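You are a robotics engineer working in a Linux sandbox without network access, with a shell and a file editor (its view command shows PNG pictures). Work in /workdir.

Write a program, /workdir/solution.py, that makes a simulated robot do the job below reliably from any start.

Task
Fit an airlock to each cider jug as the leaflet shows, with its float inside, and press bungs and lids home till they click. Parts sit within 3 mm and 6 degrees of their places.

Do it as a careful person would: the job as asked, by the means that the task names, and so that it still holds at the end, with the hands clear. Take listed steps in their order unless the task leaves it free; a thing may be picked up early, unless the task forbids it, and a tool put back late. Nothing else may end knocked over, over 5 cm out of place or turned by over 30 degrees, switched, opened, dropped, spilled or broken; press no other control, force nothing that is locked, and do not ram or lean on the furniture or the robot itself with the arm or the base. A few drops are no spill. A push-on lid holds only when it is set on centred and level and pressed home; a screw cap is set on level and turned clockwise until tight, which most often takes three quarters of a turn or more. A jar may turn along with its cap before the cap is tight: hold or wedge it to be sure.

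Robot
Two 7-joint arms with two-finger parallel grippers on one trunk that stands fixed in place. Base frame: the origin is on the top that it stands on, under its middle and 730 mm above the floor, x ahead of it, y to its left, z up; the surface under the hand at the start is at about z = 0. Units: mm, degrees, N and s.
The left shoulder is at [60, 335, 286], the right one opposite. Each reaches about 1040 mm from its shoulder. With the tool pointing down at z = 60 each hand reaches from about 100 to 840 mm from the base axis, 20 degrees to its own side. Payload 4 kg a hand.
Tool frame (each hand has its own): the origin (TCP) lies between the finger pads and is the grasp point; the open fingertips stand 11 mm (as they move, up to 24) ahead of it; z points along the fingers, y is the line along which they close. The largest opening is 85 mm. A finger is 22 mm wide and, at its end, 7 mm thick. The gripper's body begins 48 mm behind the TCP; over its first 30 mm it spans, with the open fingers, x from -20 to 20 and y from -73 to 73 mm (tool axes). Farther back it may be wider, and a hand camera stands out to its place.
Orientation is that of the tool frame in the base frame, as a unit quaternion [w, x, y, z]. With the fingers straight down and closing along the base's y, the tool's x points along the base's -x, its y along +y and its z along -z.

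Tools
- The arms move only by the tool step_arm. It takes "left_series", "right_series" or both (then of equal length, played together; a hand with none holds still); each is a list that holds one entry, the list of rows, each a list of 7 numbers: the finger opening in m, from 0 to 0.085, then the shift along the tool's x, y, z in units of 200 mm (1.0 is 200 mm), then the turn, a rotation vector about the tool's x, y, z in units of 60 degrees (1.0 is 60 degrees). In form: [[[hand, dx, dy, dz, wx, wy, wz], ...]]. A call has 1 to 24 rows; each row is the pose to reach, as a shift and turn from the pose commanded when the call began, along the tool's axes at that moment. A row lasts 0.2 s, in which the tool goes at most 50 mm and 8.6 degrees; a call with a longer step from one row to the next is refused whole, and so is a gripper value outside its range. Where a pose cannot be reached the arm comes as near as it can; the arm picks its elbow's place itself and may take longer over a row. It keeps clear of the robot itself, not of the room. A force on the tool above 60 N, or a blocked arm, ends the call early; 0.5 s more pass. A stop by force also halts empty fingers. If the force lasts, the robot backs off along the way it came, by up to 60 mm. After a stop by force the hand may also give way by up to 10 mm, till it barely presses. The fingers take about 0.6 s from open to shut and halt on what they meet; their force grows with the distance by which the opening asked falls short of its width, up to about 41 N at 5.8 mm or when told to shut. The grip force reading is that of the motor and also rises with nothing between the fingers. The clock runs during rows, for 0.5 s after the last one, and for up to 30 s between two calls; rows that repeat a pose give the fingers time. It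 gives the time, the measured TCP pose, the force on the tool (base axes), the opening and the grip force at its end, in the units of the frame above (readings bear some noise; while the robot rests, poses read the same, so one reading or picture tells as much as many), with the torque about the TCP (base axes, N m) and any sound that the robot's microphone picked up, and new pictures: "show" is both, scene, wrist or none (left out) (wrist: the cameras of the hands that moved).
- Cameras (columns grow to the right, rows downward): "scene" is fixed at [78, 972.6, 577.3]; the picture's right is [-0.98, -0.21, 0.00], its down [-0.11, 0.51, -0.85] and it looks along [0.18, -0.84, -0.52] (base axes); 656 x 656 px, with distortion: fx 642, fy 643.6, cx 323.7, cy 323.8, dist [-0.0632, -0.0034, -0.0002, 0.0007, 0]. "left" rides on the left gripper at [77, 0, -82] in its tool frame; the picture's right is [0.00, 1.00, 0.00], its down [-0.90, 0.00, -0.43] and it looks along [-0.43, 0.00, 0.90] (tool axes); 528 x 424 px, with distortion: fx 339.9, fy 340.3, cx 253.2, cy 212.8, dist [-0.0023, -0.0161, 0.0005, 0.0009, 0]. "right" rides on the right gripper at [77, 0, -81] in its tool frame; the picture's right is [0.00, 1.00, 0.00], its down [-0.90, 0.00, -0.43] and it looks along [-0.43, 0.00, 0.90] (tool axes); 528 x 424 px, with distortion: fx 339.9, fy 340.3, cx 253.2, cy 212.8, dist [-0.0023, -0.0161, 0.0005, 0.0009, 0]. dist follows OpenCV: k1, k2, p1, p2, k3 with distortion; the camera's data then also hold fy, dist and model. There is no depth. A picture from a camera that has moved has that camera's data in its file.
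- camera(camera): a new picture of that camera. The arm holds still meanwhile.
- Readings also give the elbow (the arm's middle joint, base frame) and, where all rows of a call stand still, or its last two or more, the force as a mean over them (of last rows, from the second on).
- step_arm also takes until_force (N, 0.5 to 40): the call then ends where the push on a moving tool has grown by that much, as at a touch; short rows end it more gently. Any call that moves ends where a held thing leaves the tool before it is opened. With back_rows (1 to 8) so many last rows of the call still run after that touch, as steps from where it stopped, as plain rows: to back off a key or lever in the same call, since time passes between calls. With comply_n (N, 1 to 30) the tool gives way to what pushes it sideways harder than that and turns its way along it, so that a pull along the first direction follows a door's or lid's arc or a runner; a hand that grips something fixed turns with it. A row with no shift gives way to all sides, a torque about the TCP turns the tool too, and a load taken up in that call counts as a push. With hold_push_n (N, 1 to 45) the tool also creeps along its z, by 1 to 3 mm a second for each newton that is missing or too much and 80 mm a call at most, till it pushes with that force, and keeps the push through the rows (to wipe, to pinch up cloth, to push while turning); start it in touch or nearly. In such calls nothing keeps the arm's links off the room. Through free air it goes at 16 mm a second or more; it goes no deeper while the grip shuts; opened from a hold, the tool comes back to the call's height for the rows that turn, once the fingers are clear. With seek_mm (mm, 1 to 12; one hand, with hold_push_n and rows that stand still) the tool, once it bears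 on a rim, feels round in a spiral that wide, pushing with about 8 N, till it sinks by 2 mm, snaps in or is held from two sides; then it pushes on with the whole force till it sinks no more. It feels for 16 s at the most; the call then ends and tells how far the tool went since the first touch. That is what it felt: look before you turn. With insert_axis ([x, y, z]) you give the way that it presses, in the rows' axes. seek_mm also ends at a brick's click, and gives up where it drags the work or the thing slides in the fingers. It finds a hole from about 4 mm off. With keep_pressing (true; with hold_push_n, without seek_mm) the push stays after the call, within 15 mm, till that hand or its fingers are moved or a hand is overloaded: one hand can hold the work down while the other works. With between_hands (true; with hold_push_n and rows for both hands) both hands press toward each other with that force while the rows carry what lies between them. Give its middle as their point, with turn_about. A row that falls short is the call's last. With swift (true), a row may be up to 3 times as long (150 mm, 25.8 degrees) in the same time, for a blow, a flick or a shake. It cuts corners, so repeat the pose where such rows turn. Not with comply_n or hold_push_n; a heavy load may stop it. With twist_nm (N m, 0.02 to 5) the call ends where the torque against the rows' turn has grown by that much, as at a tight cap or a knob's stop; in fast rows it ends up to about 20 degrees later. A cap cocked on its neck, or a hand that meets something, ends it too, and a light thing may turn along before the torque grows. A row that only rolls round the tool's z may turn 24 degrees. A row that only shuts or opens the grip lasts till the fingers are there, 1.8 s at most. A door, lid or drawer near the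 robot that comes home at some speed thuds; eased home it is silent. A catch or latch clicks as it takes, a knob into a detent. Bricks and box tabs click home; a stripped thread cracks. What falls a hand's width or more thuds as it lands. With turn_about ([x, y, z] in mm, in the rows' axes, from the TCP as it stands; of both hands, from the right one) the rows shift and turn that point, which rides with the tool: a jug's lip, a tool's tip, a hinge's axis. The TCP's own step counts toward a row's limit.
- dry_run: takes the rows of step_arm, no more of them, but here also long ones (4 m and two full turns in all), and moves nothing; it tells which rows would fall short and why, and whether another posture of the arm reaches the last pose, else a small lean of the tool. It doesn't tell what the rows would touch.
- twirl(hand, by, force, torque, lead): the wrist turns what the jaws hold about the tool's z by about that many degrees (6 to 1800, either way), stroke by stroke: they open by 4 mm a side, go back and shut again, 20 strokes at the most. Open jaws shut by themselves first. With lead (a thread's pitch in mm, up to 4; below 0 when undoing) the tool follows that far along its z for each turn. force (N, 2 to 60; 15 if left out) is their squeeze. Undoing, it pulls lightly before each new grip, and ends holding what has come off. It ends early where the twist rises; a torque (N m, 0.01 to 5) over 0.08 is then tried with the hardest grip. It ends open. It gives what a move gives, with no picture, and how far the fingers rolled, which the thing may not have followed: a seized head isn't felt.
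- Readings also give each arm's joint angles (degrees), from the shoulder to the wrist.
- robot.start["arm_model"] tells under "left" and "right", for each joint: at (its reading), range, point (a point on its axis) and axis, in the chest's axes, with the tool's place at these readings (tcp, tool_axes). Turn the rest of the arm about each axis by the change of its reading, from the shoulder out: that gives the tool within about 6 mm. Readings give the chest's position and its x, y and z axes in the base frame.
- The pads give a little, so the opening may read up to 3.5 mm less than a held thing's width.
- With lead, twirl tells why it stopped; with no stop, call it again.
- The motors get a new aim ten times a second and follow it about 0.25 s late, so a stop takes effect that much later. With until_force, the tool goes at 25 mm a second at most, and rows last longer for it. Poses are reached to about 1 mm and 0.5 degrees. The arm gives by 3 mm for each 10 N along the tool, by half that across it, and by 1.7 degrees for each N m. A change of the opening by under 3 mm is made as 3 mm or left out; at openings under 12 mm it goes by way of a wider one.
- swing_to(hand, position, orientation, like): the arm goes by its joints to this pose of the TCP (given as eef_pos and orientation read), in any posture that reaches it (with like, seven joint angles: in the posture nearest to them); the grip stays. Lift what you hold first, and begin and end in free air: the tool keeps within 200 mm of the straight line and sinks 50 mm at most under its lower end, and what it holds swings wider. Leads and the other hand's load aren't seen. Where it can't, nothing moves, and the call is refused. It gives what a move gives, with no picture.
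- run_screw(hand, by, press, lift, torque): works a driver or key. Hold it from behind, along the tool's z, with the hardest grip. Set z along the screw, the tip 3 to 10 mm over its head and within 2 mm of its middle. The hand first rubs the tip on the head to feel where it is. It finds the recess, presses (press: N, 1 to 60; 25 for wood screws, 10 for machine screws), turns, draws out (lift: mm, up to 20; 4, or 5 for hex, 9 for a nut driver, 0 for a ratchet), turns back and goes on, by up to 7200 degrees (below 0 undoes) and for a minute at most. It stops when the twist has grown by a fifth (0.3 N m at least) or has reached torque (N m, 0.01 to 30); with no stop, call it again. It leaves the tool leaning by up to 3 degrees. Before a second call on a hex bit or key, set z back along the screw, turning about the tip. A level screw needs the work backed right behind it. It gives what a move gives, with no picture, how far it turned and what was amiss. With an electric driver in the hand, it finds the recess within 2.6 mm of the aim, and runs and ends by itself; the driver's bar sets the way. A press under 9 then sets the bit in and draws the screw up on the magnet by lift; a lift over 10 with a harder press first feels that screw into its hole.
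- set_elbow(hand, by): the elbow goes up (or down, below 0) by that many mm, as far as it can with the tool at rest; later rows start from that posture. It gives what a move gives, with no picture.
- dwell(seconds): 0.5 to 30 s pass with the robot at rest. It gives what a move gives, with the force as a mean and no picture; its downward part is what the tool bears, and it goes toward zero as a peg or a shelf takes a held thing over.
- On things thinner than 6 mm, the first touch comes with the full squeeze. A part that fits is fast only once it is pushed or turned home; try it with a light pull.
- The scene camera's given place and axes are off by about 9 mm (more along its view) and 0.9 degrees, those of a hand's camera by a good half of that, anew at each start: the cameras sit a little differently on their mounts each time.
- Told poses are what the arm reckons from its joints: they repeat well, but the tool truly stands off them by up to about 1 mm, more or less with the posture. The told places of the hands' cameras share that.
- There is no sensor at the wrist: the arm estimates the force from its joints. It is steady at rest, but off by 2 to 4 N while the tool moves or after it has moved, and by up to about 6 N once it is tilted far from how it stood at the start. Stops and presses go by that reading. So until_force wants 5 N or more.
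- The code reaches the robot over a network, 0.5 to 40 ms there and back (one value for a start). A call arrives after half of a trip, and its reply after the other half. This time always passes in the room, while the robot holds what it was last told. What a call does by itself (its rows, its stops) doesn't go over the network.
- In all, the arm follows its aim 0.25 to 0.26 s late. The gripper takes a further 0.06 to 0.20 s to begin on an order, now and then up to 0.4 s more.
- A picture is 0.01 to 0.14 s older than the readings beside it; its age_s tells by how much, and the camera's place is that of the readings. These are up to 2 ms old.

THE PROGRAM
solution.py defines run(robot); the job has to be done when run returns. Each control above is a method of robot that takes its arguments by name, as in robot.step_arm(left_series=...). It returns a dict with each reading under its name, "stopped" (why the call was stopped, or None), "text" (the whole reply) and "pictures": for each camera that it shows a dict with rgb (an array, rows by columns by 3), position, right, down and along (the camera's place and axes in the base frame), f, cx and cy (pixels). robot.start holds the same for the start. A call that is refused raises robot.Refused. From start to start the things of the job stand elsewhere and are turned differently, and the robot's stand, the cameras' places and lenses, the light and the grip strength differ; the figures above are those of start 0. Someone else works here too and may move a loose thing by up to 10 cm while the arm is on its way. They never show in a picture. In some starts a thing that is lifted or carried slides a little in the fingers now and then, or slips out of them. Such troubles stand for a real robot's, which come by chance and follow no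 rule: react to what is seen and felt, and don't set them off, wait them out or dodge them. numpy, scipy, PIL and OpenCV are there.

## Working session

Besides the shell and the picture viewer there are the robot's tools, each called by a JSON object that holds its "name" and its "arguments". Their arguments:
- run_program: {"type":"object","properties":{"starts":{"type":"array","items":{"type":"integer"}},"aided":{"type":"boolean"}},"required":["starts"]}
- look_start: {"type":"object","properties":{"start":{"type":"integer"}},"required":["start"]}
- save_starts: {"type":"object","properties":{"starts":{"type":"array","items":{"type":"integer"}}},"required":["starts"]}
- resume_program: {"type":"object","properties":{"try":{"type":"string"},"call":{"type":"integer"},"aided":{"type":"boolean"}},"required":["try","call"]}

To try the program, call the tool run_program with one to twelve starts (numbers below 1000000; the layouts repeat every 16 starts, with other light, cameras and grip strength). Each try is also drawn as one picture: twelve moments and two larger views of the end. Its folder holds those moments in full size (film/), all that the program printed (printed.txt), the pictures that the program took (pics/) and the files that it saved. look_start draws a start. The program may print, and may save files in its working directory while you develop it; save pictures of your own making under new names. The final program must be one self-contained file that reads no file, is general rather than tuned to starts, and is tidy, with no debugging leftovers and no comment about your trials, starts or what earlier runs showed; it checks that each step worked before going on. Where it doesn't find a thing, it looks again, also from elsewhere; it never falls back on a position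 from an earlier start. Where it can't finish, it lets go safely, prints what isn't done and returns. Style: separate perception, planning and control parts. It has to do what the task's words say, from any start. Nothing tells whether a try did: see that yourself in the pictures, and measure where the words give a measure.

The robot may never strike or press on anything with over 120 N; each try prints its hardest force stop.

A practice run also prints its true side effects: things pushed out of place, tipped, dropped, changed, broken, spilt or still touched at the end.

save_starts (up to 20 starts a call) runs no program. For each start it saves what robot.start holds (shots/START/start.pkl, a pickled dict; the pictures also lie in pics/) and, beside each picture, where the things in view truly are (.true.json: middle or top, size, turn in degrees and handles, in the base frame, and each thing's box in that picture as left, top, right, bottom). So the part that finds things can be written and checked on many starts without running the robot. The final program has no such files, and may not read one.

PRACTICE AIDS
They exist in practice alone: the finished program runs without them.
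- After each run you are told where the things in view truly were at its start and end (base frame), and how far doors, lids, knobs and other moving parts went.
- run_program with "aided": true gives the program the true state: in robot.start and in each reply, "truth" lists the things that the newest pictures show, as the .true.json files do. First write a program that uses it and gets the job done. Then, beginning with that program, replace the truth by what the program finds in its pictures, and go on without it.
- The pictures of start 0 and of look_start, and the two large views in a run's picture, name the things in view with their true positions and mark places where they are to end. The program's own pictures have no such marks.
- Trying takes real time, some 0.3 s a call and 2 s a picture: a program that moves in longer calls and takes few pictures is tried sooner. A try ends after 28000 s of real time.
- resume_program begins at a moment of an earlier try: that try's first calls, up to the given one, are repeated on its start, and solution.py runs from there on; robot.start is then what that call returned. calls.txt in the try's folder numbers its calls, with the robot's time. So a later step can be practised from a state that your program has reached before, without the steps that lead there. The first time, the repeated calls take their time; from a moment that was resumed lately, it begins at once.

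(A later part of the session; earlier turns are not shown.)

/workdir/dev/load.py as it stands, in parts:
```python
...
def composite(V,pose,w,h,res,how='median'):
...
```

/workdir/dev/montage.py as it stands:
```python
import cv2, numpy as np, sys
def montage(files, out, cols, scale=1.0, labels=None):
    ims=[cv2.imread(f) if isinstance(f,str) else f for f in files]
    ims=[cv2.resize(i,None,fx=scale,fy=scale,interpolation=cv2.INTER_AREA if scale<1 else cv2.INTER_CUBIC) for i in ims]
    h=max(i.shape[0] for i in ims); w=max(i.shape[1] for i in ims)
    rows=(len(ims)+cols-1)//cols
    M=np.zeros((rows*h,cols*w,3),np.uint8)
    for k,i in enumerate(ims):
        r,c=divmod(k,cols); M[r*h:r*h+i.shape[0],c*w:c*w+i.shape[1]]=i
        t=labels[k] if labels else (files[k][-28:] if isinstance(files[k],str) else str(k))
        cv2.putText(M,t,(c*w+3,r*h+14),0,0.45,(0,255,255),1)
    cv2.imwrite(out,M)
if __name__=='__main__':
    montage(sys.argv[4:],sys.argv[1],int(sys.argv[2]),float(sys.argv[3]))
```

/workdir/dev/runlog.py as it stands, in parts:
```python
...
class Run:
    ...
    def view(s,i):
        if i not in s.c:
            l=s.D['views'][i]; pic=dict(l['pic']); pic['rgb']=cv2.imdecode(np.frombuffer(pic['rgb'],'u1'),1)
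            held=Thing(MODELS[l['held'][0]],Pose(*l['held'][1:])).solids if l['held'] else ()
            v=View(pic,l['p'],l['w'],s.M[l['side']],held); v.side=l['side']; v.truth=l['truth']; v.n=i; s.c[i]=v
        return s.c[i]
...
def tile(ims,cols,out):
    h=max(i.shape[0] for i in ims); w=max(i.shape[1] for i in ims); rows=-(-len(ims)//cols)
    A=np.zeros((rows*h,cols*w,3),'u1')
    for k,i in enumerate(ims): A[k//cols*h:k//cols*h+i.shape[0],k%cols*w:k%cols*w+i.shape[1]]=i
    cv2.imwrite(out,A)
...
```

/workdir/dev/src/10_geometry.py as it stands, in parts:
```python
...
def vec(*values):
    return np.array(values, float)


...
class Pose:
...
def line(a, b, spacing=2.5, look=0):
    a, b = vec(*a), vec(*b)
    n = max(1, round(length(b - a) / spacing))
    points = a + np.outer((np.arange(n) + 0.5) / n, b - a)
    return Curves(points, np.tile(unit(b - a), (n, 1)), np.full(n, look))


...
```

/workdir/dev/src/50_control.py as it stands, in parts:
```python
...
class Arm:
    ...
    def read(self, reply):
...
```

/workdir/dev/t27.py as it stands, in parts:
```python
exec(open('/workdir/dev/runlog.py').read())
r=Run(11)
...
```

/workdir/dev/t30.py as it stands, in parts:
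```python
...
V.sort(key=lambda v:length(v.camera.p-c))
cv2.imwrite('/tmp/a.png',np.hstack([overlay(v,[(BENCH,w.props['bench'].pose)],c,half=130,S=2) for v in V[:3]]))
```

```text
      body [332  94  17] t90 0.68 | body [416 116  17] t90 0.64 | body [303 202  58] t0 0.55 | float [304  67  18] t0 0.65 | float [216 161  27] t0 0.52 | float [225 215  27] t0 0.41 | lid [ 341 -395   15] t0 0.79 | lid [ 271 -307   14] t26 0.78 | lid [ 258 -529    6] t0 0.75
[994.5 #455 v147] LOOK AROUND [331.6  93.8  16.5] True
[1015.0 #465 v151] update props {'carrier': ([243.0, -97.0], 0.73), 'rack': ([283.0, 206.0], 0.64), 'board': ([270.0, -395.0], 0.75), 'bench': ([450.0, 251.0], 0.72), 'leaflet': ([448.0, -15.0], 0.73)}
      body [416 116  17] t90 0.68 | body [331  94  17] t90 0.67 | body [303 203  58] t0 0.53 | float [304  68  18] t0 0.74 | float [216 161  27] t0 0.57 | float [224 215  27] t0 0.41 | lid [ 341 -395   15] t0 0.79 | lid [ 271 -307   14] t26 0.78 | lid [ 258 -529    6] t0 0.75
[1015.0 #465 v151] LOOK AROUND [415.6 116.   16.5] True
[1037.5 #475 v155] update props {'carrier': ([243.0, -97.0], 0.73), 'rack': ([283.0, 206.0], 0.64), 'board': ([270.0, -395.0], 0.75), 'bench': ([450.0, 251.0], 0.72), 'leaflet': ([448.0, -15.0], 0.73)}
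      body [332  94  17] t90 0.69 | body [416 116  17] t89 0.66 | body [303 202  58] t0 0.53 | float [305  67  18] t0 0.67 | float [216 161  27] t0 0.57 | float [224 215  27] t0 0.41 | lid [ 341 -395   15] t0 0.79 | lid [ 271 -307   14] t26 0.78 | lid [ 258 -529    6] t0 0.75
Not done: 3 x body, 3 x float, 3 x lid.
VERDICT BAD  bu:0/0/t0 !!bo:127/-161/t90 !!fl:88/-173/t0 !!li:310/-206/t27 bu:0/0/t0 !!bo:211/-161/t90 !!fl:175/-173/t0 !!li:211/-206/t27 bu:1/0/t0 !!bo:304/-161/t90 !!fl:271/-173/t0 !!li:113/-206/t27
[1049.8 #478 v155] END cpu 170

start 41: the program ran to its end; ended at 845 s after 401 calls; force stops 0; side effects: none; picture: runs/013_start41/film.png
truly, at the start (base frame, mm): cider carrier middle [279.0, 194.0, 76.0], turned -88.0 degrees; airlock body middle [460.0, 392.0, 17.0], turned -48.0 degrees; airlock body middle [470.0, 507.0, 16.0], turned 119.0 degrees; airlock float middle [380.0, 377.0, 18.0], turned 7.0 degrees; airlock body middle [369.0, 438.0, 58.0], turned -97.0 degrees; airlock float middle [456.0, 352.0, 18.0], turned -65.0 degrees; bored bung middle [260.0, -40.0, 23.0], turned -90.0 degrees; airlock lid middle [356.0, -16.0, 15.0], turned -157.0 degrees; bored bung middle [301.0, -115.0, 23.0], turned 58.0 degrees; airlock lid middle [419.0, -127.0, 15.0], turned -55.0 degrees; bored bung middle [228.0, -122.0, 23.0], turned 49.0 degrees; airlock lid middle [347.0, -226.0, 6.0], turned -53.0 degrees; airlock leaflet middle [564.0, 144.0, 133.0], turned -94.0 degrees; bung board middle [320.0, -95.0, 5.0], turned -90.0 degrees; airlock board middle [310.0, 496.0, 23.0], turned -96.0 degrees
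truly, at the end (base frame, mm): cider carrier middle [279.0, 194.0, 76.0], turned -88.0 degrees; airlock body middle [460.0, 392.0, 17.0], turned -48.0 degrees; airlock float middle [256.0, 557.0, 27.0], turned -96.0 degrees; airlock body middle [470.0, 507.0, 16.0], turned 119.0 degrees; airlock float middle [380.0, 377.0, 18.0], turned 7.0 degrees; airlock body middle [369.0, 438.0, 58.0], turned -97.0 degrees; airlock float middle [456.0, 352.0, 18.0], turned -65.0 degrees; bored bung middle [279.0, 194.0, 152.0], turned -42.0 degrees; airlock lid middle [356.0, -16.0, 15.0], turned -157.0 degrees; bored bung middle [275.0, 294.0, 152.0], turned 90.0 degrees; airlock lid middle [419.0, -127.0, 15.0], turned -55.0 degrees; bored bung middle [283.0, 94.0, 152.0], turned 51.0 degrees; airlock lid middle [347.0, -226.0, 6.0], turned -53.0 degrees
 0.62 | float [380 377  18] t0 0.61 | lid [ 419 -127   15] t0 0.84 | lid [ 347 -225    6] t0 0.82 | lid [356 -16  15] t0 0.81
[765.7 #366 v135] LOOK AROUND [469.7 506.7  16.5] True
[783.0 #374 v139] update props {'carrier': ([279.0, 194.0], 0.75), 'rack': ([310.0, 495.0], 0.64), 'board': ([320.0, -95.0], 0.7), 'bench': ([498.0, 550.0], 0.58), 'leaflet': ([466.0, 151.0], 0.78)}
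      body [470 507  17] t90 0.73 | body [460 392  17] t90 0.62 | body [369 439  58] t0 0.52 | float [256 557  27] t0 0.62 | float [456 352  18] t0 0.54 | float [380 377  18] t0 0.54 | lid [ 419 -127   15] t0 0.84 | lid [ 347 -225    6] t0 0.82 | lid [356 -16  15] t0 0.81
[783.0 #374 v139] LOOK AROUND [460.3 392.4  16.5] True
[800.2 #382 v143] update props {'carrier': ([279.0, 194.0], 0.75), 'rack': ([310.0, 495.0], 0.64), 'board': ([320.0, -95.0], 0.7), 'bench': ([498.0, 550.0], 0.58), 'leaflet': ([466.0, 151.0], 0.78)}
      body [470 507  17] t89 0.78 | body [460 392  17] t90 0.63 | body [369 439  58] t0 0.52 | float [455 352  18] t0 0.73 | float [256 557  27] t0 0.62 | float [380 377  18] t0 0.62 | lid [ 419 -127   15] t0 0.84 | lid [ 347 -225    6] t0 0.82 | lid [356 -16  15] t0 0.81
[800.2 #382 v143] LOOK AROUND [469.6 506.7  16.5] True
[817.7 #390 v147] update props {'carrier': ([279.0, 194.0], 0.75), 'rack': ([310.0, 495.0], 0.64), 'board': ([320.0, -95.0], 0.7), 'bench': ([498.0, 550.0], 0.58), 'leaflet': ([466.0, 151.0], 0.78)}
      body [470 507  17] t90 0.74 | body [460 392  17] t90 0.61 | body [369 439  58] t0 0.53 | float [256 557  27] t0 0.62 | float [456 353  18] t0 0.58 | float [380 377  18] t0 0.52 | lid [ 419 -127   15] t0 0.84 | lid [ 347 -225    6] t0 0.82 | lid [356 -16  15] t0 0.81
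[817.7 #390 v147] LOOK AROUND [460.5 392.5  16.5] True
[835.2 #398 v151] update props {'carrier': ([279.0, 194.0], 0.75), 'rack': ([310.0, 495.0], 0.64), 'board': ([320.0, -95.0], 0.7), 'bench': ([498.0, 550.0], 0.58), 'leaflet': ([466.0, 151.0], 0.78)}
      body [470 507  17] t90 0.78 | body [460 392  17] t90 0.62 | body [369 439  58] t0 0.53 | float [456 352  18] t0 0.73 | float [256 557  27] t0 0.62 | float [380 377  18] t0 0.62 | lid [ 419 -127   15] t0 0.84 | lid [ 347 -225    6] t0 0.82 | lid [356 -16  15] t0 0.81
Not done: 3 x body, 3 x float, 3 x lid.
VERDICT BAD  bu:1/0/t0 !!bo:172/-120/t0 !!fl:133/-173/t0 !!li:320/-205/t0 bu:0/0/t0 !!bo:260/-120/t0 !!fl:209/-173/t0 !!li:224/-205/t0 bu:1/0/t0 !!bo:355/-120/t0 !!fl:299/-173/t0 !!li:132/-205/t0
[845.4 #400 v151] END cpu 131

start 44: the program ran to its end; ended at 812 s after 445 calls; force stops 0; side effects: cider bell1 on the floor; picture: runs/013_start44/film.png
truly, at the start (base frame, mm): cider carrier middle [230.0, -99.0, 76.0], turned -73.0 degrees; airlock body middle [357.0, 249.0, 58.0], turned -109.0 degrees; airlock float middle [378.0, 133.0, 10.0], turned -113.0 degrees; airlock body middle [298.0, 217.0, 58.0], turned -109.0 degrees; airlock float middle [222.0, 243.0, 27.0], turned -109.0 degrees; airlock body middle [324.0, 155.0, 58.0], turned -109.0 degrees; airlock float middle [204.0, 191.0, 27.0], turned -109.0 degrees; bored bung middle [223.0, -316.0, 23.0], turned 128.0 degrees; airlock lid middle [305.0, -340.0, 15.0], turned -90.0 degrees; bored bung middle [245.0, -395.0, 23.0], turned -90.0 degrees; airlock lid middle [331.0, -406.0, 15.0], turned -152.0 degrees; bored bung middle [168.0, -452.0, 23.0], turned -148.0 degrees; airlock lid middle [266.0, -456.0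, 15.0], turned 6.0 degrees; airlock leaflet middle [547.0, -122.0, 133.0], turned -85.0 degrees; empty cider bottle middle [800.0, -420.0, 220.0], turned 180.0 degrees; bung board middle [270.0, -395.0, 5.0], turned -90.0 degrees
truly, at the end (base frame, mm): cider carrier middle [230.0, -99.0, 76.0], turned -73.0 degrees; airlock body middle [200.0, -4.0, 178.0], turned -166.0 degrees; airlock float middle [407.0, 641.0, -720.0], turned -20.0 degrees; airlock body middle [230.0, -99.0, 178.0], turned -123.0 degrees; airlock float middle [200.0, -3.0, 191.0], turned -84.0 degrees; airlock body middle [259.0, -195.0, 178.0], turned 166.0 degrees; airlock float middle [230.0, -99.0, 191.0], turned -84.0 degrees; bored bung middle [259.0, -195.0, 152.0], turned 115.0 degrees; airlock lid middle [305.0, -340.0, 15.0], turned -90.0 degrees; bored bung middle [230.0, -99.0, 152.0], turned -133.0 degrees; airlock lid middle [331.0, -406.0, 15.0], turned -152.0 degrees; bored bung middle [201.0, -4.0, 152.0], turned 170.0 degrees; airlock lid middle [266.0, -456.0, 15.0], turned 6.0 degrees
truly, parts that move: shaker cradle slides from -8 (shut) to 8 (open) mm: -0 at the start, -0 to -0 on the way, -0 at the end
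 -194.8  173. ] False
[739.6 #386 v83]    inhand s0.58 d [ 0. -0. -0.] turn 0.1 tilt 0.3 err [ 0.5 -0.7 -0.4] tilt 1 w 20.9 17.8
[739.6 #386 v83]    seat None vs nominal False
Setback: the jug isn't where it was.
[741.6 #388 v83] LOOK AROUND [ 259.5 -194.8  173. ] False
[745.7 #392 v85]    inhand s0.60 d [ 0. -0. -0.] turn 0.1 tilt 0.3 err [-0.1  0.2 -0.5] tilt 1 w 20.9 17.7
[745.7 #392 v85]    seat None vs nominal False
Setback: the jug isn't where it was.
[747.7 #394 v85] LOOK AROUND [ 259.5 -194.8  173. ] False
[751.8 #398 v87]    inhand s0.60 d [-0. -0. -0.] turn 0.0 tilt 0.3 err [-0.3  0.4 -0.7] tilt 1 w 20.9 18.0
[751.8 #398 v87]    seat None vs nominal False
Setback: the jug isn't where it was.
[753.8 #400 v87] LOOK AROUND [ 259.5 -194.8  173. ] False
[758.1 #404 v89]    inhand s0.59 d [ 0. -0. -0.] turn 0.0 tilt 0.3 err [ 0.3  0.  -0.3] tilt 1 w 20.9 18.4
[758.1 #404 v89]    seat None vs nominal False
Setback: the jug isn't where it was.
[760.0 #406 v89] LOOK AROUND [ 259.5 -194.8  173. ] False
[764.2 #410 v91]    inhand s0.61 d [ 0. -0. -0.] turn 0.0 tilt 0.2 err [-0.  -0.7 -0.6] tilt 1 w 20.9 18.1
[764.2 #410 v91]    seat None vs nominal False
Setback: the jug isn't where it was.
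[766.1 #412 v91] LOOK AROUND [ 259.5 -194.8  173. ] False
[770.4 #416 v93]    inhand s0.61 d [ 0. -0. -0.] turn 0.0 tilt 0.2 err [ 0.   0.1 -0.6] tilt 1 w 20.9 17.8
[770.4 #416 v93]    seat None vs nominal False
Setback: the jug isn't where it was.
[772.4 #418 v93] LOOK AROUND [ 259.5 -194.8  173. ] False
[776.6 #422 v95]    inhand s0.60 d [ 0. -0. -0.] turn 0.0 tilt 0.4 err [ 0.5 -0.2  0. ] tilt 1 w 20.9 18.0
[776.6 #422 v95]    seat None vs nominal False
Setback: the jug isn't where it was.
[778.5 #424 v95] LOOK AROUND [ 259.5 -194.8  173. ] False
[782.7 #428 v97]    inhand s0.59 d [-0. -0.  0.] turn 0.0 tilt 0.4 err [0.  0.2 0.2] tilt 1 w 20.9 17.6
[782.7 #428 v97]    seat None vs nominal False
Setback: the jug isn't where it was.
[784.7 #430 v97] LOOK AROUND [ 259.5 -194.8  173. ] False
[789.0 #434 v99]    inhand s0.61 d [ 0. -0.  0.] turn 0.0 tilt 0.2 err [-0.   0.1 -0.1] tilt 1 w 20.9 18.2
[789.0 #434 v99]    seat None vs nominal False
Setback: the jug isn't where it was.
[789.0 #434 v99] SET_DOWN
[805.0 #441 v99]    heard thud, thud f [ 1.2  0.2 -1.4]
Not done: 1 x float, 3 x lid.
VERDICT BAD  bu:1/0/t0 bo:1/0/t0 fl:1/0/t0 !!li:352/-205/t0 bu:0/0/t0 bo:0/0/t0 fl:0/0/t0 !!li:252/-205/t0 bu:0/0/t0 bo:0/0/t0 !!fl:100/0/t0 !!li:152/-205/t0
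[811.6 #444 v99] END cpu 81

start 45: the program ran to its end; ended at 942 s after 480 calls; force stops 0; side effects: none; picture: runs/013_start45/film.png
truly, at the start (base frame, mm): cider carrier middle [223.0, 249.0, 76.0], turned -79.0 degrees; airlock body middle [285.0, 575.0, 58.0], turned -90.0 degrees; airlock float middle [336.0, 524.0, 18.0], turned 156.0 degrees; airlock body middle [240.0, 525.0, 58.0], turned -90.0 degrees; airlock body middle [335.0, 473.0, 45.0], turned -138.0 degrees; airlock float middle [344.0, 596.0, 10.0], turned 86.0 degrees; bored bung middle [160.0, 10.0, 23.0], turned -90.0 degrees; airlock lid middle [241.0, 27.0, 15.0], turned -171.0 degrees; bored bung middle [172.0, -60.0, 23.0], turned 29.0 degrees; airlock lid middle [290.0, -45.0, 15.0], turned -90.0 degrees; bored bung middle [322.0, -103.0, 23.0], turned 161.0 degrees; airlock lid middle [234.0, -122.0, 15.0], turned -2.0 degrees; airlock leaflet middle [474.0, 195.0, 133.0], turned -96.0 degrees; bung board middle [220.0, -45.0, 5.0], turned -90.0 degrees; airlock board middle [220.0, 525.0, 23.0], turned -90.0 degrees; empty cider bottle middle [750.0, -70.0, 220.0], turned 180.0 degrees
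truly, at the end (base frame, mm): cider carrier middle [223.0, 249.0, 76.0], turned -79.0 degrees; airlock body middle [224.0, 249.0, 178.0], turned -94.0 degrees; airlock body middle [204.0, 348.0, 178.0], turned -79.0 degrees; airlock body middle [243.0, 151.0, 178.0], turned -141.0 degrees; bored bung middle [204.0, 347.0, 152.0], turned -123.0 degrees; airlock lid middle [243.0, 151.0, 220.0], turned -145.0 degrees; bored bung middle [223.0, 249.0, 152.0], turned 86.0 degrees; airlock lid middle [224.0, 249.0, 220.0], turned -79.0 degrees; bored bung middle [243.0, 151.0, 152.0], turned 143.0 degrees; airlock lid middle [204.0, 348.0, 220.0], turned 53.0 degrees; airlock board middle [220.0, 525.0, 23.0], turned -90.0 degrees
25.2 #409 v87]    inhand s0.75 d [ 0.   0.  -0.1] turn 0.1 tilt 0.2 err [ 1.2 -0.  -0.1] tilt 1 w 38.4 22.9
[825.2 #409 v87]    refit  body [204.5 347.7 177.8] t0.2 s0.72 err [ 0.5  0.7 -0.2] tilt 0 moved [0.1 0.1 0.5] col 0.94
[825.2 #409 v87]    seat [204.5 347.8 213.8] vs nominal [ 0.5  0.2 -0.2]
[832.5 #413 v87]    stopped stopped in row 11 (left hand): the force on the tool [205.3 347.6 246.4] f [-2.4 -0.9  0.6] w 38.4 22.2
[838.4 #417 v87]    stopped stopped in row 11 (left hand): the force on the tool [204.9 347.6 246.4] f [-1.  -1.5 -0.1] w 38.4 22.5
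[846.5 #421 v87]    stopped stopped in row 21 (left hand): the force on the tool [204.2 348.1 240.1] f [-1.1 -0.1  0.1] w 38.4 22.1
[846.5 #421 v87]    lowered: foot [-0.   0.6  2.1] f [-1.1 -0.1  0.1] [-14. -19.  -4. 134.  -2.  65. 135.]
[855.2 #427 v89]    refit  lid [203.7 347.9 221.2] t0.2 s0.75 err [0.7 0.9 0.2] tilt 0 moved [-0.3  0.3  1.2] col 0.90
[864.3 #432 v89]    stopped stopped in row 9 (left hand): the force on the tool  [204.8 347.9 251.2] f [ 0.5 -1.3 -1.1] w 0.0 35.7
[867.7 #435 v89]    heard snap f [-1.7 -2.9 12.1]
[869.8 #436 v89]    pressed left True top [204.  347.6 250.4]
[869.8 #436 v89] ERRAND lid [241.2  26.3  15. ] t0 left jug -100 cost 0.53 lean -10 tilt 9 open+18 [ 67.  36.   0. 118.  15.  32.  40.]
[881.0 #442 v90]    refit  lid [241.1  26.3  15.1] t0.0 s0.74 err [ 0.1 -0.7  0.1] tilt 0 moved [-0.1  0.   0.1] col 0.87
[890.2 #447 v91]    inhand s0.58 d [-0.3 -0.  -0.1] turn 0.2 tilt 0.1 err [ 0.1  0.2 -0.1] tilt 0 w 38.1 17.8
[898.8 #453 v93]    inhand s0.70 d [ 0.1 -0.  -0.1] turn 0.1 tilt 0.2 err [ 0.  -0.2 -0.1] tilt 0 w 38.1 18.2
[898.8 #453 v93]    refit  body [243.7 151.1 177.7] t0.4 s0.72 err [ 0.7  0.1 -0.3] tilt 0 moved [-0.1  0.1  0.4] col 0.96
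[898.8 #453 v93]    seat [243.5 151.4 213.7] vs nominal [ 0.1 -0.1 -0.3]
[908.1 #457 v93]    lowered: foot [-0.5  0.1  1.9] f [-1.1 -1.6  5. ] [ 48.   4.  -4. 117.   7.  67.  38.]
[917.7 #463 v95]    refit  lid [243.2 151.3 221.5] t0.5 s0.75 err [0.2 0.3 0.5] tilt 0 moved [-0.2 -0.2  1.5] col 0.92
[925.7 #468 v95]    stopped stopped in row 9 (left hand): the force on the tool  [243.3 151.3 251.3] f [-1.7 -0.3  1. ] w 0.0 35.9
[932.5 #474 v95]    heard snap f [-7.8  1.2 29.7]
[934.6 #475 v95]    pressed left True top [243.4 151.5 250.4]
All three airlocks are fitted.
VERDICT OK  bu:0/0/t0 bo:1/0/t0 fl:1/0/t0 li:1/0/t0 bu:0/0/t0 bo:1/0/t0 fl:1/0/t0 li:1/0/t0 bu:1/0/t0 bo:1/0/t0 fl:2/0/t0 li:1/0/t0
[942.3 #479 v95] END cpu 90

start 46: the program ran to its end; ended at 1254 s after 580 calls; force stops 0; side effects: none; picture: runs/013_start46/film.png
truly, at the start (base frame, mm): cider carrier middle [281.0, 250.0, 76.0], turned -97.0 degrees; airlock body middle [388.0, 598.0, 58.0], turned -87.0 degrees; airlock float middle [451.0, 625.0, 10.0], turned -87.0 degrees; airlock body middle [345.0, 546.0, 58.0], turned -87.0 degrees; airlock float middle [265.0, 543.0, 27.0], turned -87.0 degrees; airlock body middle [437.0, 548.0, 45.0], turned 134.0 degrees; airlock float middle [419.0, 426.0, 18.0], turned 78.0 degrees; bored bung middle [253.0, 57.0, 17.0], turned 62.0 degrees; airlock lid middle [361.0, 26.0, 15.0], turned -156.0 degrees; bored bung middle [295.0, -45.0, 23.0], turned -90.0 degrees; airlock lid middle [377.0, -59.0, 15.0], turned -8.0 degrees; bored bung middle [199.0, -118.0, 17.0], turned -48.0 degrees; airlock lid middle [367.0, -178.0, 6.0], turned -127.0 degrees; bung board middle [320.0, -45.0, 5.0], turned -90.0 degrees; airlock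 board middle [325.0, 545.0, 23.0], turned -87.0 degrees; airlock leaflet middle [594.0, 255.0, 133.0], turned -92.0 degrees
truly, at the end (base frame, mm): cider carrier middle [281.0, 250.0, 76.0], turned -97.0 degrees; airlock body middle [295.0, 349.0, 178.0], turned -95.0 degrees; airlock float middle [308.0, -358.0, 10.0], turned -132.0 degrees; airlock body middle [281.0, 250.0, 178.0], turned -141.0 degrees; airlock body middle [269.0, 150.0, 178.0], turned 126.0 degrees; bored bung middle [269.0, 150.0, 152.0], turned 124.0 degrees; airlock lid middle [361.0, 26.0, 15.0], turned -156.0 degrees; bored bung middle [281.0, 250.0, 152.0], turned -22.0 degrees; airlock lid middle [377.0, -59.0, 15.0], turned -8.0 degrees; bored bung middle [294.0, 349.0, 152.0], turned -105.0 degrees; airlock lid middle [367.0, -178.0, 6.0], turned -127.0 degrees; airlock board middle [325.0, 545.0, 23.0], turned -87.0 degrees
inhand s0.53 d [-0. -0.  0.] turn 0.0 tilt 50.1 err [ 2.1 -0.8  1.5] tilt 50 w 20.2 19.0
Setback: the float isn't where it was.
[1016.6 #480 v113] LOOK AROUND [380.  -13.9 411.4] False
[1042.7 #493 v117] update props {'carrier': ([282.0, 250.0], 0.69), 'rack': ([326.0, 545.0], 0.54), 'board': ([321.0, -44.0], 0.72), 'bench': ([497.0, 600.0], 0.63), 'leaflet': ([496.0, 258.0], 0.76)}
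      lid [361  26  15] t0 0.80 | lid [378 -59  15] t0 0.80 | lid [ 368 -178    6] t0 0.79
[1042.7 #493 v117] HAND_OVER
[1054.7 #496 v118]    inhand s0.54 d [ 0.1 -0.   0. ] turn 0.1 tilt 50.0 err [ 0.3 -0.9  1.9] tilt 50 w 20.2 19.8
Setback: the float isn't where it was.
[1067.2 #502 v119] LOOK AROUND [374.3 107.1 411.9] False
[1097.2 #515 v123] update props {'carrier': ([282.0, 250.0], 0.69), 'rack': ([326.0, 545.0], 0.54), 'board': ([321.0, -44.0], 0.72), 'bench': ([497.0, 600.0], 0.63), 'leaflet': ([496.0, 258.0], 0.76)}
      lid [ 369 -179    6] t0 0.78 | lid [378 -59  15] t0 0.77 | lid [362  26  15] t0 0.73
[1097.2 #515 v123] HAND_OVER
[1110.8 #519 v124]    inhand s0.53 d [-0.1 -0.   0. ] turn 0.0 tilt 50.0 err [ 1.9 -0.8  1.1] tilt 50 w 20.2 19.8
Setback: the float isn't where it was.
[1120.1 #524 v125] LOOK AROUND [379.9 -13.8 412.1] False
[1146.2 #537 v129] update props {'carrier': ([282.0, 250.0], 0.69), 'rack': ([326.0, 545.0], 0.54), 'board': ([321.0, -44.0], 0.72), 'bench': ([497.0, 600.0], 0.63), 'leaflet': ([496.0, 258.0], 0.76)}
      lid [378 -59  15] t0 0.80 | lid [361  27  15] t0 0.80 | lid [ 368 -178    6] t0 0.78
[1146.2 #537 v129] HAND_OVER
[1157.5 #540 v130]    inhand s0.57 d [ 0.1 -0.   0. ] turn 0.0 tilt 50.3 err [ 0.3 -1.3  1.2] tilt 51 w 20.2 18.6
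Setback: the float isn't where it was.
[1169.6 #546 v131] LOOK AROUND [374.2 107.7 411.2] False
[1199.5 #559 v135] update props {'carrier': ([282.0, 250.0], 0.69), 'rack': ([326.0, 545.0], 0.54), 'board': ([321.0, -44.0], 0.72), 'bench': ([497.0, 600.0], 0.63), 'leaflet': ([496.0, 258.0], 0.76)}
      lid [ 369 -178    6] t0 0.78 | lid [378 -59  15] t0 0.77 | lid [362  26  15] t0 0.72
[1199.5 #559 v135] HAND_OVER
[1212.3 #563 v136]    inhand s0.56 d [-0.  0.  0.] turn 0.0 tilt 49.9 err [ 2.2 -0.7  1.8] tilt 50 w 20.2 19.1
Setback: the float isn't where it was.
[1219.9 #566 v137] SET_DOWN
Not done: 1 x float, 3 x lid.
VERDICT BAD  bu:1/0/t0 bo:2/0/t0 !!fl:201/0/t0 !!li:330/-205/t0 bu:0/0/t0 bo:0/0/t0 !!fl:101/0/t0 !!li:238/-205/t0 bu:1/0/t0 bo:1/0/t0 fl:1/0/t0 !!li:155/-205/t0
[1253.9 #579 v137] END cpu 144
```

```bash
cd /workdir && ls runs/013_start32 runs/013_start32/film | head -40; tail -12 runs/013_start32/calls.txt | cut -c1-260; echo; tail -12 runs/013_start44/calls.txt | cut -c1-260
```

```text
runs/013_start32:
calls.txt
film
film.png
log.pkl
pics
printed.txt
solution.py

runs/013_start32/film:
00_0s.png
01_38s.png
02_70s.png
03_115s.png
04_193s.png
05_239s.png
06_336s.png
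07_422s.png
08_579s.png
09_806s.png
10_893s.png
11_952s.png
445 930.2 s swing_to
446 932.2 s swing_to
447 933.4 s step_arm
448 937.0 s step_arm
449 938.4 s step_arm
450 939.9 s step_arm
451 941.9 s step_arm
452 943.2 s step_arm
453 945.9 s swing_to
454 948.6 s swing_to
455 951.4 s swing_to
456 951.5 s camera

434 789.0 s step_arm
435 791.2 s step_arm
436 794.0 s swing_to
437 797.1 s swing_to
438 799.4 s step_arm
439 802.3 s step_arm
440 803.6 s step_arm
441 805.0 s step_arm
442 806.9 s step_arm
443 808.1 s step_arm
444 811.6 s swing_to
445 811.6 s camera
```

View /workdir/runs/013_start32/film.png

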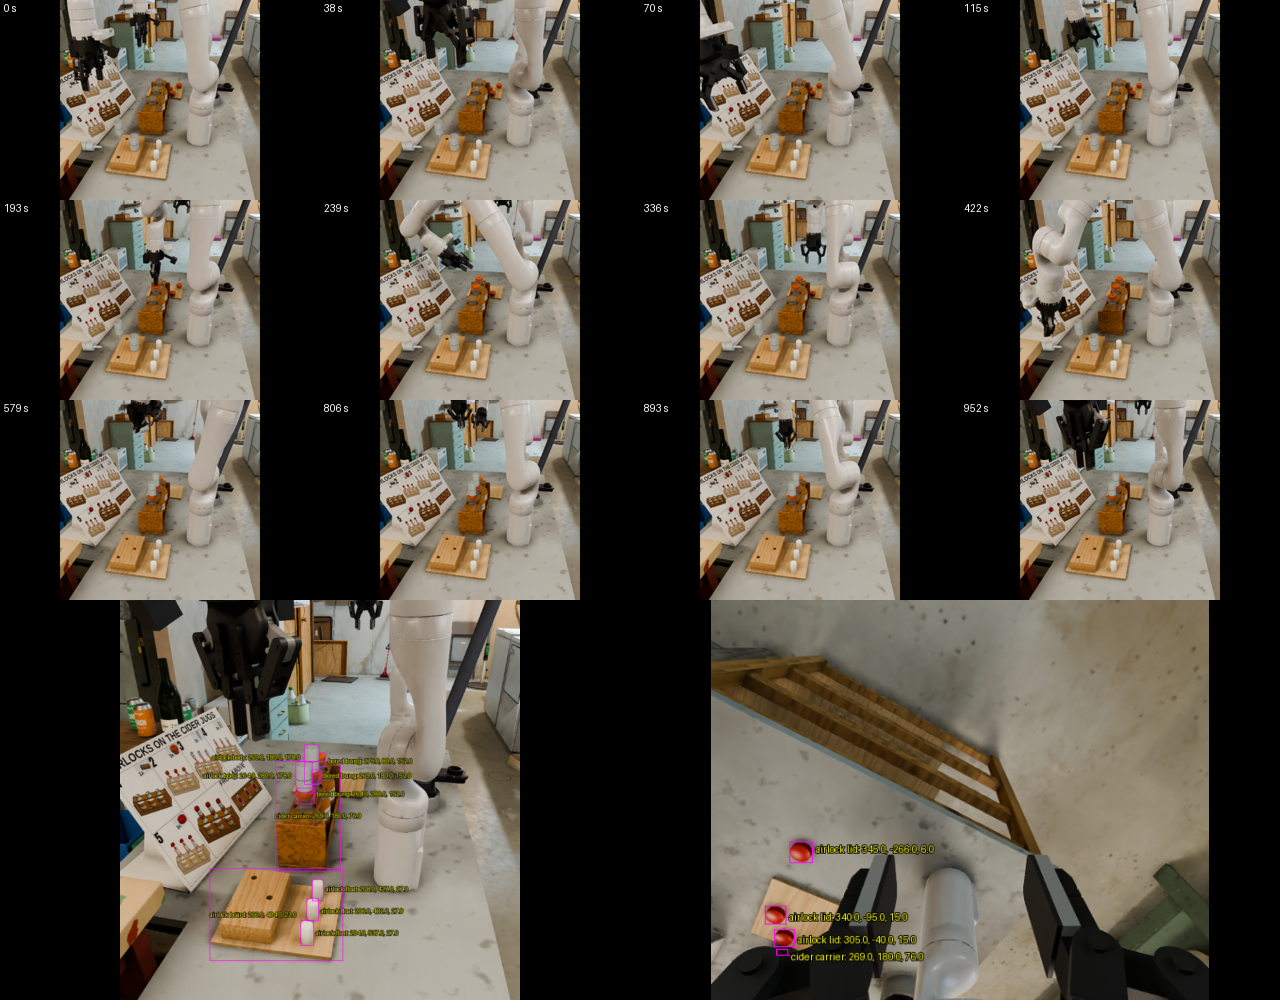

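```bash
cd /workdir && cat dev/load.py; cat dev/src/20_vision.py
```

```text
import glob,pickle,sys,time
for _f in sorted(glob.glob('/workdir/dev/src/[0-8]*.py')): exec(compile(open(_f).read(),_f,'exec'))
sys.path.insert(0,'/workdir/dev')
from montage import montage
np.set_printoptions(precision=2,suppress=True,linewidth=200)
SETS=sorted(glob.glob('/workdir/runs/00[78]*/log.pkl'),key=lambda f:f.split('start')[1])
def mkview(l,mount=CAMERA_MOUNT):
    v=View(l['pic'],l['p'],l['w'],mount); v.side=l.get('side'); v.tag=l['tag']; return v
def overlay(view,items,centre,half=70,S=4,gamma=1,screens=()):
    u=view.project(np.asarray(centre,float)); x0,y0=int(u[0])-half,int(u[1])-half
    M=np.array([[S,0,-S*x0+S/2-.5],[0,S,-S*y0+S/2-.5]],float)
    im=cv2.warpAffine(view.rgb[...,::-1],M,(2*half*S,2*half*S),flags=cv2.INTER_CUBIC)
    if gamma!=1: im=(255*(im/255.)**gamma).astype('u1')
    for model,pose in items:
        c=visible_curves(model,pose,view,screens)
        for p,k in zip(view.project(c.points),c.look):
            q=M@[*p,1]; cv2.circle(im,(int(q[0]*16),int(q[1]*16)),18,{0:(0,255,0),1:(255,0,255),-1:(255,255,0)}[int(k)],-1,cv2.LINE_AA,4)
    return im
import os
def loadset(f):
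    D=pickle.load(open(f,'rb')); cf=f.replace('log.pkl','mount.pkl')
    if not os.path.exists(cf):
        M={s:calibrate([mkview(l) for l in D['log'] if l['side']==s and l['tag']=='survey']) for s in ('left','right')}
        pickle.dump({s:(m.p,m.R) for s,m in M.items()},open(cf,'wb'))
    M={s:Pose(*x) for s,x in pickle.load(open(cf,'rb')).items()}
    return [mkview(l,M[l['side']]) for l in D['log']],D['truth']
NAMES={'bung':'bored bung','body':'airlock body','float':'airlock float','lid':'airlock lid'}
def composite(V,pose,w,h,res,how='median'):
    ims=[]
    xs=(np.arange(int(w/res))+.5)*res-w/2; ys=(np.arange(int(h/res))+.5)*res-h/2
    P=pose.outer(np.stack([*np.meshgrid(xs,-ys),np.zeros((len(ys),len(xs)))],-1))
    for v in V:
        ok=v.shows(P); 
        if ok.mean()<.02: continue
        u=v.project(P).astype('f4'); im=cv2.remap(v.rgb,u[...,0],u[...,1],cv2.INTER_CUBIC).astype('f4'); im[~ok]=np.nan; ims.append(im)
    import warnings; warnings.simplefilter('ignore')
    im=np.nan_to_num((np.nanmedian if how=='median' else np.nanmean)(ims,0)).astype('u1')[...,::-1].copy()
    return im
def ticks(im,w,h,res,step=10):
    for x in np.arange(-np.floor(w/2/step)*step,w/2,step):
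        u=int((x+w/2)/res); L=3 if x%50 else 8; cv2.line(im,(u,im.shape[0]//2-L),(u,im.shape[0]//2+L),(0,255,0),1)
    for y in np.arange(-np.floor(h/2/step)*step,h/2,step):
        v=int((y+h/2)/res); L=3 if y%50 else 8; cv2.line(im,(im.shape[1]//2-L,v),(im.shape[1]//2+L,v),(0,255,0),1)
    return im
def tpose(T,name,z=0):
    t=[t for t in T if t['name']==name][0]; return Pose(vec(*t['centre'][:2],z),rotation(t['yaw']*Z))
# ======================================================================================
# Perception: pictures, the camera's true mount, and fitting shapes to edges
# ======================================================================================

class View:
    """A picture of a hand camera, undistorted, with the tool's pose when it was taken."""

    def __init__(self, picture, tcp, opening, mount, held=()):
        self.K = np.array([[picture["f"], 0, picture["cx"]],
                           [0, picture.get("fy", picture["f"]), picture["cy"]], [0, 0, 1]])
        rgb = np.asarray(picture["rgb"])
        self.size = rgb.shape[1::-1]
        maps = cv2.initUndistortRectifyMap(self.K, vec(*picture.get("dist", [0] * 5)), None,
                                           self.K, self.size, cv2.CV_32FC1)
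        self.rgb = cv2.remap(rgb, *maps, cv2.INTER_LANCZOS4, borderMode=cv2.BORDER_REPLICATE)
        smooth = cv2.GaussianBlur(self.rgb.astype(np.float32) / 255, (0, 0), 0.6)
        self.lab = cv2.cvtColor(smooth, cv2.COLOR_RGB2Lab)
        axes = np.stack([picture["right"], picture["down"], picture["along"]], axis=1)
        self.tool = Pose(tcp, Rotation.from_matrix(axes).as_matrix() @ CAMERA_MOUNT.R.T)
        self.opening, self.mount = opening, mount
        self.hand = [solid.grown(1.5).placed(self.tool) for solid in (*finger_solids(opening), *held)]

    def from_the_hand(self):
        """This view in the tool's own frame, where what the hand holds stands still."""
        view = copy(self)
        view.tool = Pose(ZERO)
        view.hand = [solid.grown(1.5) for solid in finger_solids(self.opening)]
        return view

    @property
    def camera(self):
        return self.tool @ self.mount

    def project(self, points):
        local = self.camera.inner(points)
        return (local @ self.K.T)[..., :2] / np.maximum(local[..., 2:], 1)

    def bearings(self, pixels):
        """The rays through these pixels, in the camera's frame."""
        return unit(np.insert(pixels, 2, 1, axis=-1) @ np.linalg.inv(self.K).T)

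    def shows(self, points, screens=()):
        """Which points are in the picture and hidden neither by the hand nor by screens."""
        pixels, eye = self.project(points), self.camera.p
        seen = np.all((pixels > 4) & (pixels < vec(*self.size) - 5), axis=-1)
        rays, distance = unit(points - eye), length(points - eye)
        for solid in (*self.hand, *screens):
            seen &= solid.entry(eye, rays) > distance
        return seen

    def sample(self, pixels):
        pixels = pixels.astype(np.float32)
        return cv2.remap(self.lab, pixels[..., 0], pixels[..., 1], cv2.INTER_CUBIC,
                         borderMode=cv2.BORDER_REPLICATE)


EDGE_CONTRAST = 3.0
LINE_CONTRAST = 1.5
LINE_WIDTH = 1.3


def trace(view, points, tangents, look, reach):
    """Look across the curve at each point for the nearest clear edge, within about reach px.

    Gives the curve's normals in the picture, the edges' offsets along them, and from
    0 to 1 how clear the edges are.
    """
    pixels = view.project(points)
    along = unit(view.project(points + 0.5 * tangents) - pixels)
    normals = along[:, ::-1] * vec(-1, 1)
    scale = view.K[0, 0] / np.median(length(points - view.camera.p))
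    flank = int(np.clip(round(2 * (0.5 * LINE_WIDTH * scale + 1.2)), 3, 7))
    count = int(np.ceil(5 * reach)) + flank + 1
    offsets = 0.5 * np.arange(-count, count + 1)
    across = pixels[:, None] + normals[:, None] * offsets[:, None]
    profile = sum(view.sample(across + s * along[:, None]) for s in (-1.5, 0, 1.5)) / 3

    def shifted(by):
        return profile[:, flank + by:profile.shape[1] - flank + by]

    step = length(shifted(2) - shifted(-2)) / (2 * EDGE_CONTRAST)
    rises = [look[:, None] * (shifted(0) - shifted(by))[..., 0] for by in (flank, -flank)]
    ridge = np.maximum(0.7 * np.minimum(*rises) + 0.15 * sum(rises), 0) / LINE_CONTRAST
    response = np.where(look[:, None] == 0, step, ridge)
    before, at, after = response[:, :-2], response[:, 1:-1], response[:, 2:]
    place = offsets[flank + 1:-flank - 1] + 0.25 * (after - before) / np.maximum(
        2 * at - before - after, 1e-6)
    clear = np.where((at >= before) & (at > after), at ** 2 / (at ** 2 + 1), 0)
    merit = clear * at ** 0.25 * np.exp(-0.5 * (np.clip(place, -99, 99) / reach) ** 2)
    best = np.arange(len(points)), merit.argmax(axis=1)
    return normals, np.where(clear[best] > 0, place[best], 0), clear[best]


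def visible_curves(model, pose, view, screens=()):
    curves = model.seen_from(pose.inner(view.camera.p))
    curves = Curves(pose.outer(curves.points), curves.tangents @ pose.R.T, curves.look)
    return curves[view.shows(curves.points, screens)]


def fit(model, pose, views, slack, axes=np.eye(3), pivot=(0, 0, 0), reach=3.0, screens=()):
    """Move a model from this pose till its curves lie on the edges in the views.

    slack tells how far off the pose may be: three shifts along these axes, and three
    turns about them, round the pivot (a point of the model).
    """
    freedom = np.kron(np.eye(2), axes) * np.asarray(slack, float)
    moved = np.zeros(6)
    for width in (*np.geomspace(reach, 0.8, 2 + int(np.ceil(2 * np.log2(reach / 0.8)))), 0.8):
        centre = pose.outer(vec(*pivot))
        normal_matrix, pull = np.eye(6), -moved
        for view in views:
            curves = visible_curves(model, pose, view, screens)
            if len(curves.look) < 5:
                continue
            normals, offsets, clear = trace(view, curves.points, curves.tangents, curves.look,
                                            width)
            pixels = view.project(curves.points)
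            gain = np.stack([np.sum((view.project(curves.points + 0.1 * e) - pixels) * normals,
                                    axis=1) / 0.1 for e in (X, Y, Z)], axis=1)
            lever = np.radians(np.cross(curves.points - centre, gain))
            jacobian = np.hstack([gain, lever]) @ freedom
            weights = clear / (1 + (offsets / width) ** 2) ** 2 / max(width, 1.2) ** 2
            normal_matrix += jacobian.T @ (jacobian * weights[:, None])
            pull = pull + jacobian.T @ (weights * offsets)
        step = np.linalg.solve(normal_matrix, pull)
        moved += step
        shift, turn = np.split(freedom @ step, 2)
        pose = pose.turned(rotation(turn), centre).shifted(shift)
    return pose


def support(model, pose, views, screens=()):
    """The share of the model's visible curves that the views show where they should be."""
    found = [np.zeros(15)]
    for view in views:
        curves = visible_curves(model, pose, view, screens)
        if len(curves.look) >= 5:
            _, offsets, clear = trace(view, curves.points, curves.tangents, curves.look, 1.0)
            found.append(clear * np.exp(-0.5 * (offsets / 0.8) ** 2))
    return float(np.concatenate(found).mean())


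def matched_bearings(views):
    """Features that two views share: the views' numbers and the rays in their cameras."""
    sift = cv2.SIFT_create(contrastThreshold=0.015, enable_precise_upscale=True)
    features = []
    for view in views:
        keys, descriptors = sift.detectAndCompute(
            cv2.cvtColor(view.rgb, cv2.COLOR_RGB2GRAY), None)
        bearings = view.bearings(np.array([k.pt for k in keys]))
        free = view.shows(view.camera.outer(400 * bearings))
        features.append((bearings[free], descriptors[free]))
    matches = []
    for i, (rays_i, descriptors_i) in enumerate(features):
        for j, (rays_j, descriptors_j) in enumerate(features[:i]):
            pairs = cv2.BFMatcher().knnMatch(descriptors_i, descriptors_j, k=2)
            matches += [(i, j, rays_i[m.queryIdx], rays_j[m.trainIdx])
                        for m, second in pairs if m.distance < 0.75 * second.distance]
    return [np.array(column) for column in zip(*matches)]


def pad_edges(opening):
    """The edges of the pads that stand against the background in the hand's own picture."""
    tip = fingertip(opening)
    return joined(*(edge for y in (opening / 2, -opening / 2) for edge in (
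        line((-PAD_HALF_WIDTH, y, tip - 33), (-PAD_HALF_WIDTH, y, tip - 5), 1),
        line((-6, y, tip), (6, y, tip), 0.5))))


def calibrate(views):
    """The camera's true mount on the hand, from views taken with the same opening.

    Rays to the features that two views share must meet, which fixes how the camera is
    turned; the pads, which every picture shows, fix where it sits.
    """
    first, second, rays_a, rays_b = matched_bearings(views)
    places = np.array([v.tool.p for v in views])
    turns = np.array([v.tool.R for v in views])
    focal = views[0].K[0, 0]

    def mount_at(x):
        return CAMERA_MOUNT @ Pose(x[:3], rotation(x[3:]))

    def misses(x):
        mount = mount_at(x)
        eyes = places + turns @ mount.p
        a = np.einsum("nij,nj->ni", turns[first], rays_a @ mount.R.T)
        b = np.einsum("nij,nj->ni", turns[second], rays_b @ mount.R.T)
        base = eyes[second] - eyes[first]
        normal_a, normal_b = np.cross(base, b), np.cross(base, a)
        return focal * np.sum(a * normal_a, 1) / np.hypot(length(normal_a), length(normal_b))

    def solve(x, scale, extra):
        return least_squares(lambda x: np.r_[misses(x), extra(x), scale * x / vec(*[5] * 3, *[0.5] * 3)],
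                             x, loss="cauchy", f_scale=scale).x

    x = np.zeros(6)
    for scale in (5, 2, 0.7):
        x = solve(x, scale, lambda x: [])

    pads = views[0].from_the_hand()
    pads.lab = np.median([v.lab for v in views], axis=0)
    edges = pad_edges(np.mean([v.opening for v in views]))
    for reach in (6, 3, 1):
        pads.mount = mount_at(x)
        normals, offsets, clear = trace(pads, edges.points, edges.tangents, edges.look, reach)
        found = pads.project(edges.points) + normals * offsets[:, None]

        def pad_misses(x):
            pads.mount = mount_at(x)
            miss = np.sum((pads.project(edges.points) - found) * normals, axis=1)
            return np.tile(miss * clear, 12)

        x = solve(x, max(0.5, reach / 2), pad_misses)
    return mount_at(x)


def textured_points(views):
    """The places of the features that two views share."""
    first, second, a, b = matched_bearings(views)
    eyes = np.array([v.camera.p for v in views])
    turns = np.array([v.camera.R for v in views])
    a, b = np.einsum("nij,nj->ni", turns[first], a), np.einsum("nij,nj->ni", turns[second], b)
    normal, base = np.cross(a, b), eyes[second] - eyes[first]
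    depth = np.sum(np.cross(base, b) * normal, axis=1) / np.maximum(length(normal) ** 2, 1e-9)
    meet = (length(normal) > 0.15) & (np.abs(np.sum(base * unit(normal), axis=1)) < 2)
    return (eyes[first] + a * depth[:, None])[meet & (depth > 50)]


class Plan:
    """Views laid onto parallel planes and averaged: only what lies in a plane stays sharp."""

    STEP = 1.5

    def __init__(self, views, x, y, frame=Pose(ZERO)):
        self.views, self.frame = views, frame @ Pose(vec(x[0], y[0], 0))
        self.size = int((x[1] - x[0]) / self.STEP), int((y[1] - y[0]) / self.STEP)
        self.masks = [self.usable(view) for view in views]
        self.layers = {}

    def usable(self, view):
        """Where a view sees the planes steeply enough, and not its own fingers."""
        columns, rows = np.meshgrid(*(np.arange(1.5, n, 4) for n in view.size))
        rays = view.bearings(np.stack([columns, rows], axis=-1)) @ view.camera.R.T
        good = view.shows(view.camera.p + 400 * rays) & (rays @ self.frame.z < -0.55)
        return cv2.resize(cv2.erode(good.astype(np.float32), np.ones((3, 3))), view.size)

    def average(self, z, measure):
        """The mean over the views of a measure of their colours, in the plane at height z."""
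        total = np.zeros(self.size[::-1], np.complex64)
        weight = np.full(self.size[::-1], 0.5, np.float32)
        for view, mask in zip(self.views, self.masks):
            plane = view.camera.inverse() @ self.frame @ Pose(z * Z)
            warp = view.K @ np.column_stack([plane.R[:, :2] * self.STEP, plane.p])
            flags = cv2.INTER_LINEAR | cv2.WARP_INVERSE_MAP
            seen = cv2.warpPerspective(mask, warp, self.size, flags=flags)
            seen *= (warp[2, 0] * np.arange(self.size[0]) + warp[2, 2]
                     + warp[2, 1] * np.arange(self.size[1])[:, None]) > 0
            left, top, width, height = cv2.boundingRect((seen > 0).astype(np.uint8))
            if min(width, height) > 8:
                area = np.s_[top:top + height, left:left + width]
                warp = warp @ np.array([[1, 0, left], [0, 1, top], [0, 0, 1]])
                lab = cv2.warpPerspective(view.lab, warp, (width, height), flags=flags)
                total[area] += measure(lab) * seen[area]
                weight += seen
        return total / weight

    @staticmethod
    def edge_directions(lab):
        """Edges as complex numbers: twice their direction, and up to 1 by their clearness."""
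        gradient = (cv2.Sobel(lab, -1, 1, 0, scale=1 / 8)
                    + 1j * cv2.Sobel(lab, -1, 0, 1, scale=1 / 8))
        squares = gradient ** 2
        doubled = squares[..., 0] + squares[..., 1] + squares[..., 2]
        return doubled / (np.abs(doubled) + 2.0)

    def layer(self, z):
        if z not in self.layers:
            self.layers[z] = self.average(z, self.edge_directions)
        return self.layers[z]

    def peaks(self, scores, count, apart, shrink=1):
        """The best separate places of a score map: (row, column, position)."""
        size = max(3, int(apart / self.STEP / shrink))
        rows, columns = np.nonzero((scores == maximum_filter(scores, size)) & (scores > 0))
        best = np.argsort(-scores[rows, columns])[:count]
        return [(r, c, (vec(c, r, 0) * shrink + (shrink - 1) / 2 * vec(1, 1, 0)) * self.STEP)
                for r, c in zip(rows[best], columns[best])]

    def search(self, curves, z, yaws, count, shrink=1):
        """The poses in the plane at height z at which flat curves match the edges best."""
        step = self.STEP * shrink
        layer = [cv2.resize(part, None, fx=1 / shrink, fy=1 / shrink, interpolation=cv2.INTER_AREA)
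                 for part in (self.layer(z).real.copy(), self.layer(z).imag.copy())]
        half = int(length(curves.points[:, :2]).max() / step) + 2
        scores = []
        for yaw in yaws:
            points, tangents = (v @ rotation(yaw * Z).T for v in (curves.points, curves.tangents))
            kernel = np.zeros((2 * half + 1,) * 2, np.complex64)
            cells = np.round(points[:, 1::-1].T / step).astype(int) + half
            np.add.at(kernel, tuple(cells), -(tangents[:, 0] + 1j * tangents[:, 1]) ** 2)
            scores.append(sum(cv2.filter2D(part, -1, weights / len(points),
                                           borderType=cv2.BORDER_CONSTANT)
                              for part, weights in zip(layer, (kernel.real, kernel.imag))))
        best = np.argmax(scores, axis=0)
        return [self.frame @ Pose(place, rotation(yaws[best[r, c]] * Z))
                for r, c, place in self.peaks(np.max(scores, axis=0), count, 20, shrink)]

    def blobs(self, has_colour, z, radius):
        """The places at height z where patches of a colour lie."""
        share = self.average(z, has_colour).real.copy()
        share = cv2.GaussianBlur(share, (0, 0), 0.5 * radius / self.STEP)
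        return [self.frame.outer(place)
                for _, _, place in self.peaks(share - 0.3, 60, 1.5 * radius)]
```

```bash
cd /workdir && export OMP_NUM_THREADS=1 OPENBLAS_NUM_THREADS=1 && cat > dev/t33.py <<'EOF'
exec(open('/workdir/dev/runlog.py').read())
ims=[]
for s in (32,33,34,35,36,37,38,39,41,44,45,46):
    R=Run('013_start%d'%s); V=[R.view(i) for i in range(14)]
    im=composite(V,Pose(vec(350,100,0)),1000,1900,4.0)
    for y in range(-800,1001,200):
        v=int((1050-y)/4); cv2.line(im,(0,v),(8,v),(0,255,0),1); cv2.putText(im,str(y),(10,v+4),0,.35,(0,255,255),1)
    for x in range(0,801,200):
        u=int((x+150)/4); cv2.line(im,(u,0),(u,8),(0,255,0),1)
    cv2.putText(im,'L%d'%(s%16),(200,25),0,.6,(0,0,255),2)
    ims.append(im)
tile(ims,6,'/tmp/a.png')
EOF
python dev/t33.py
```

```text
(no output)
```

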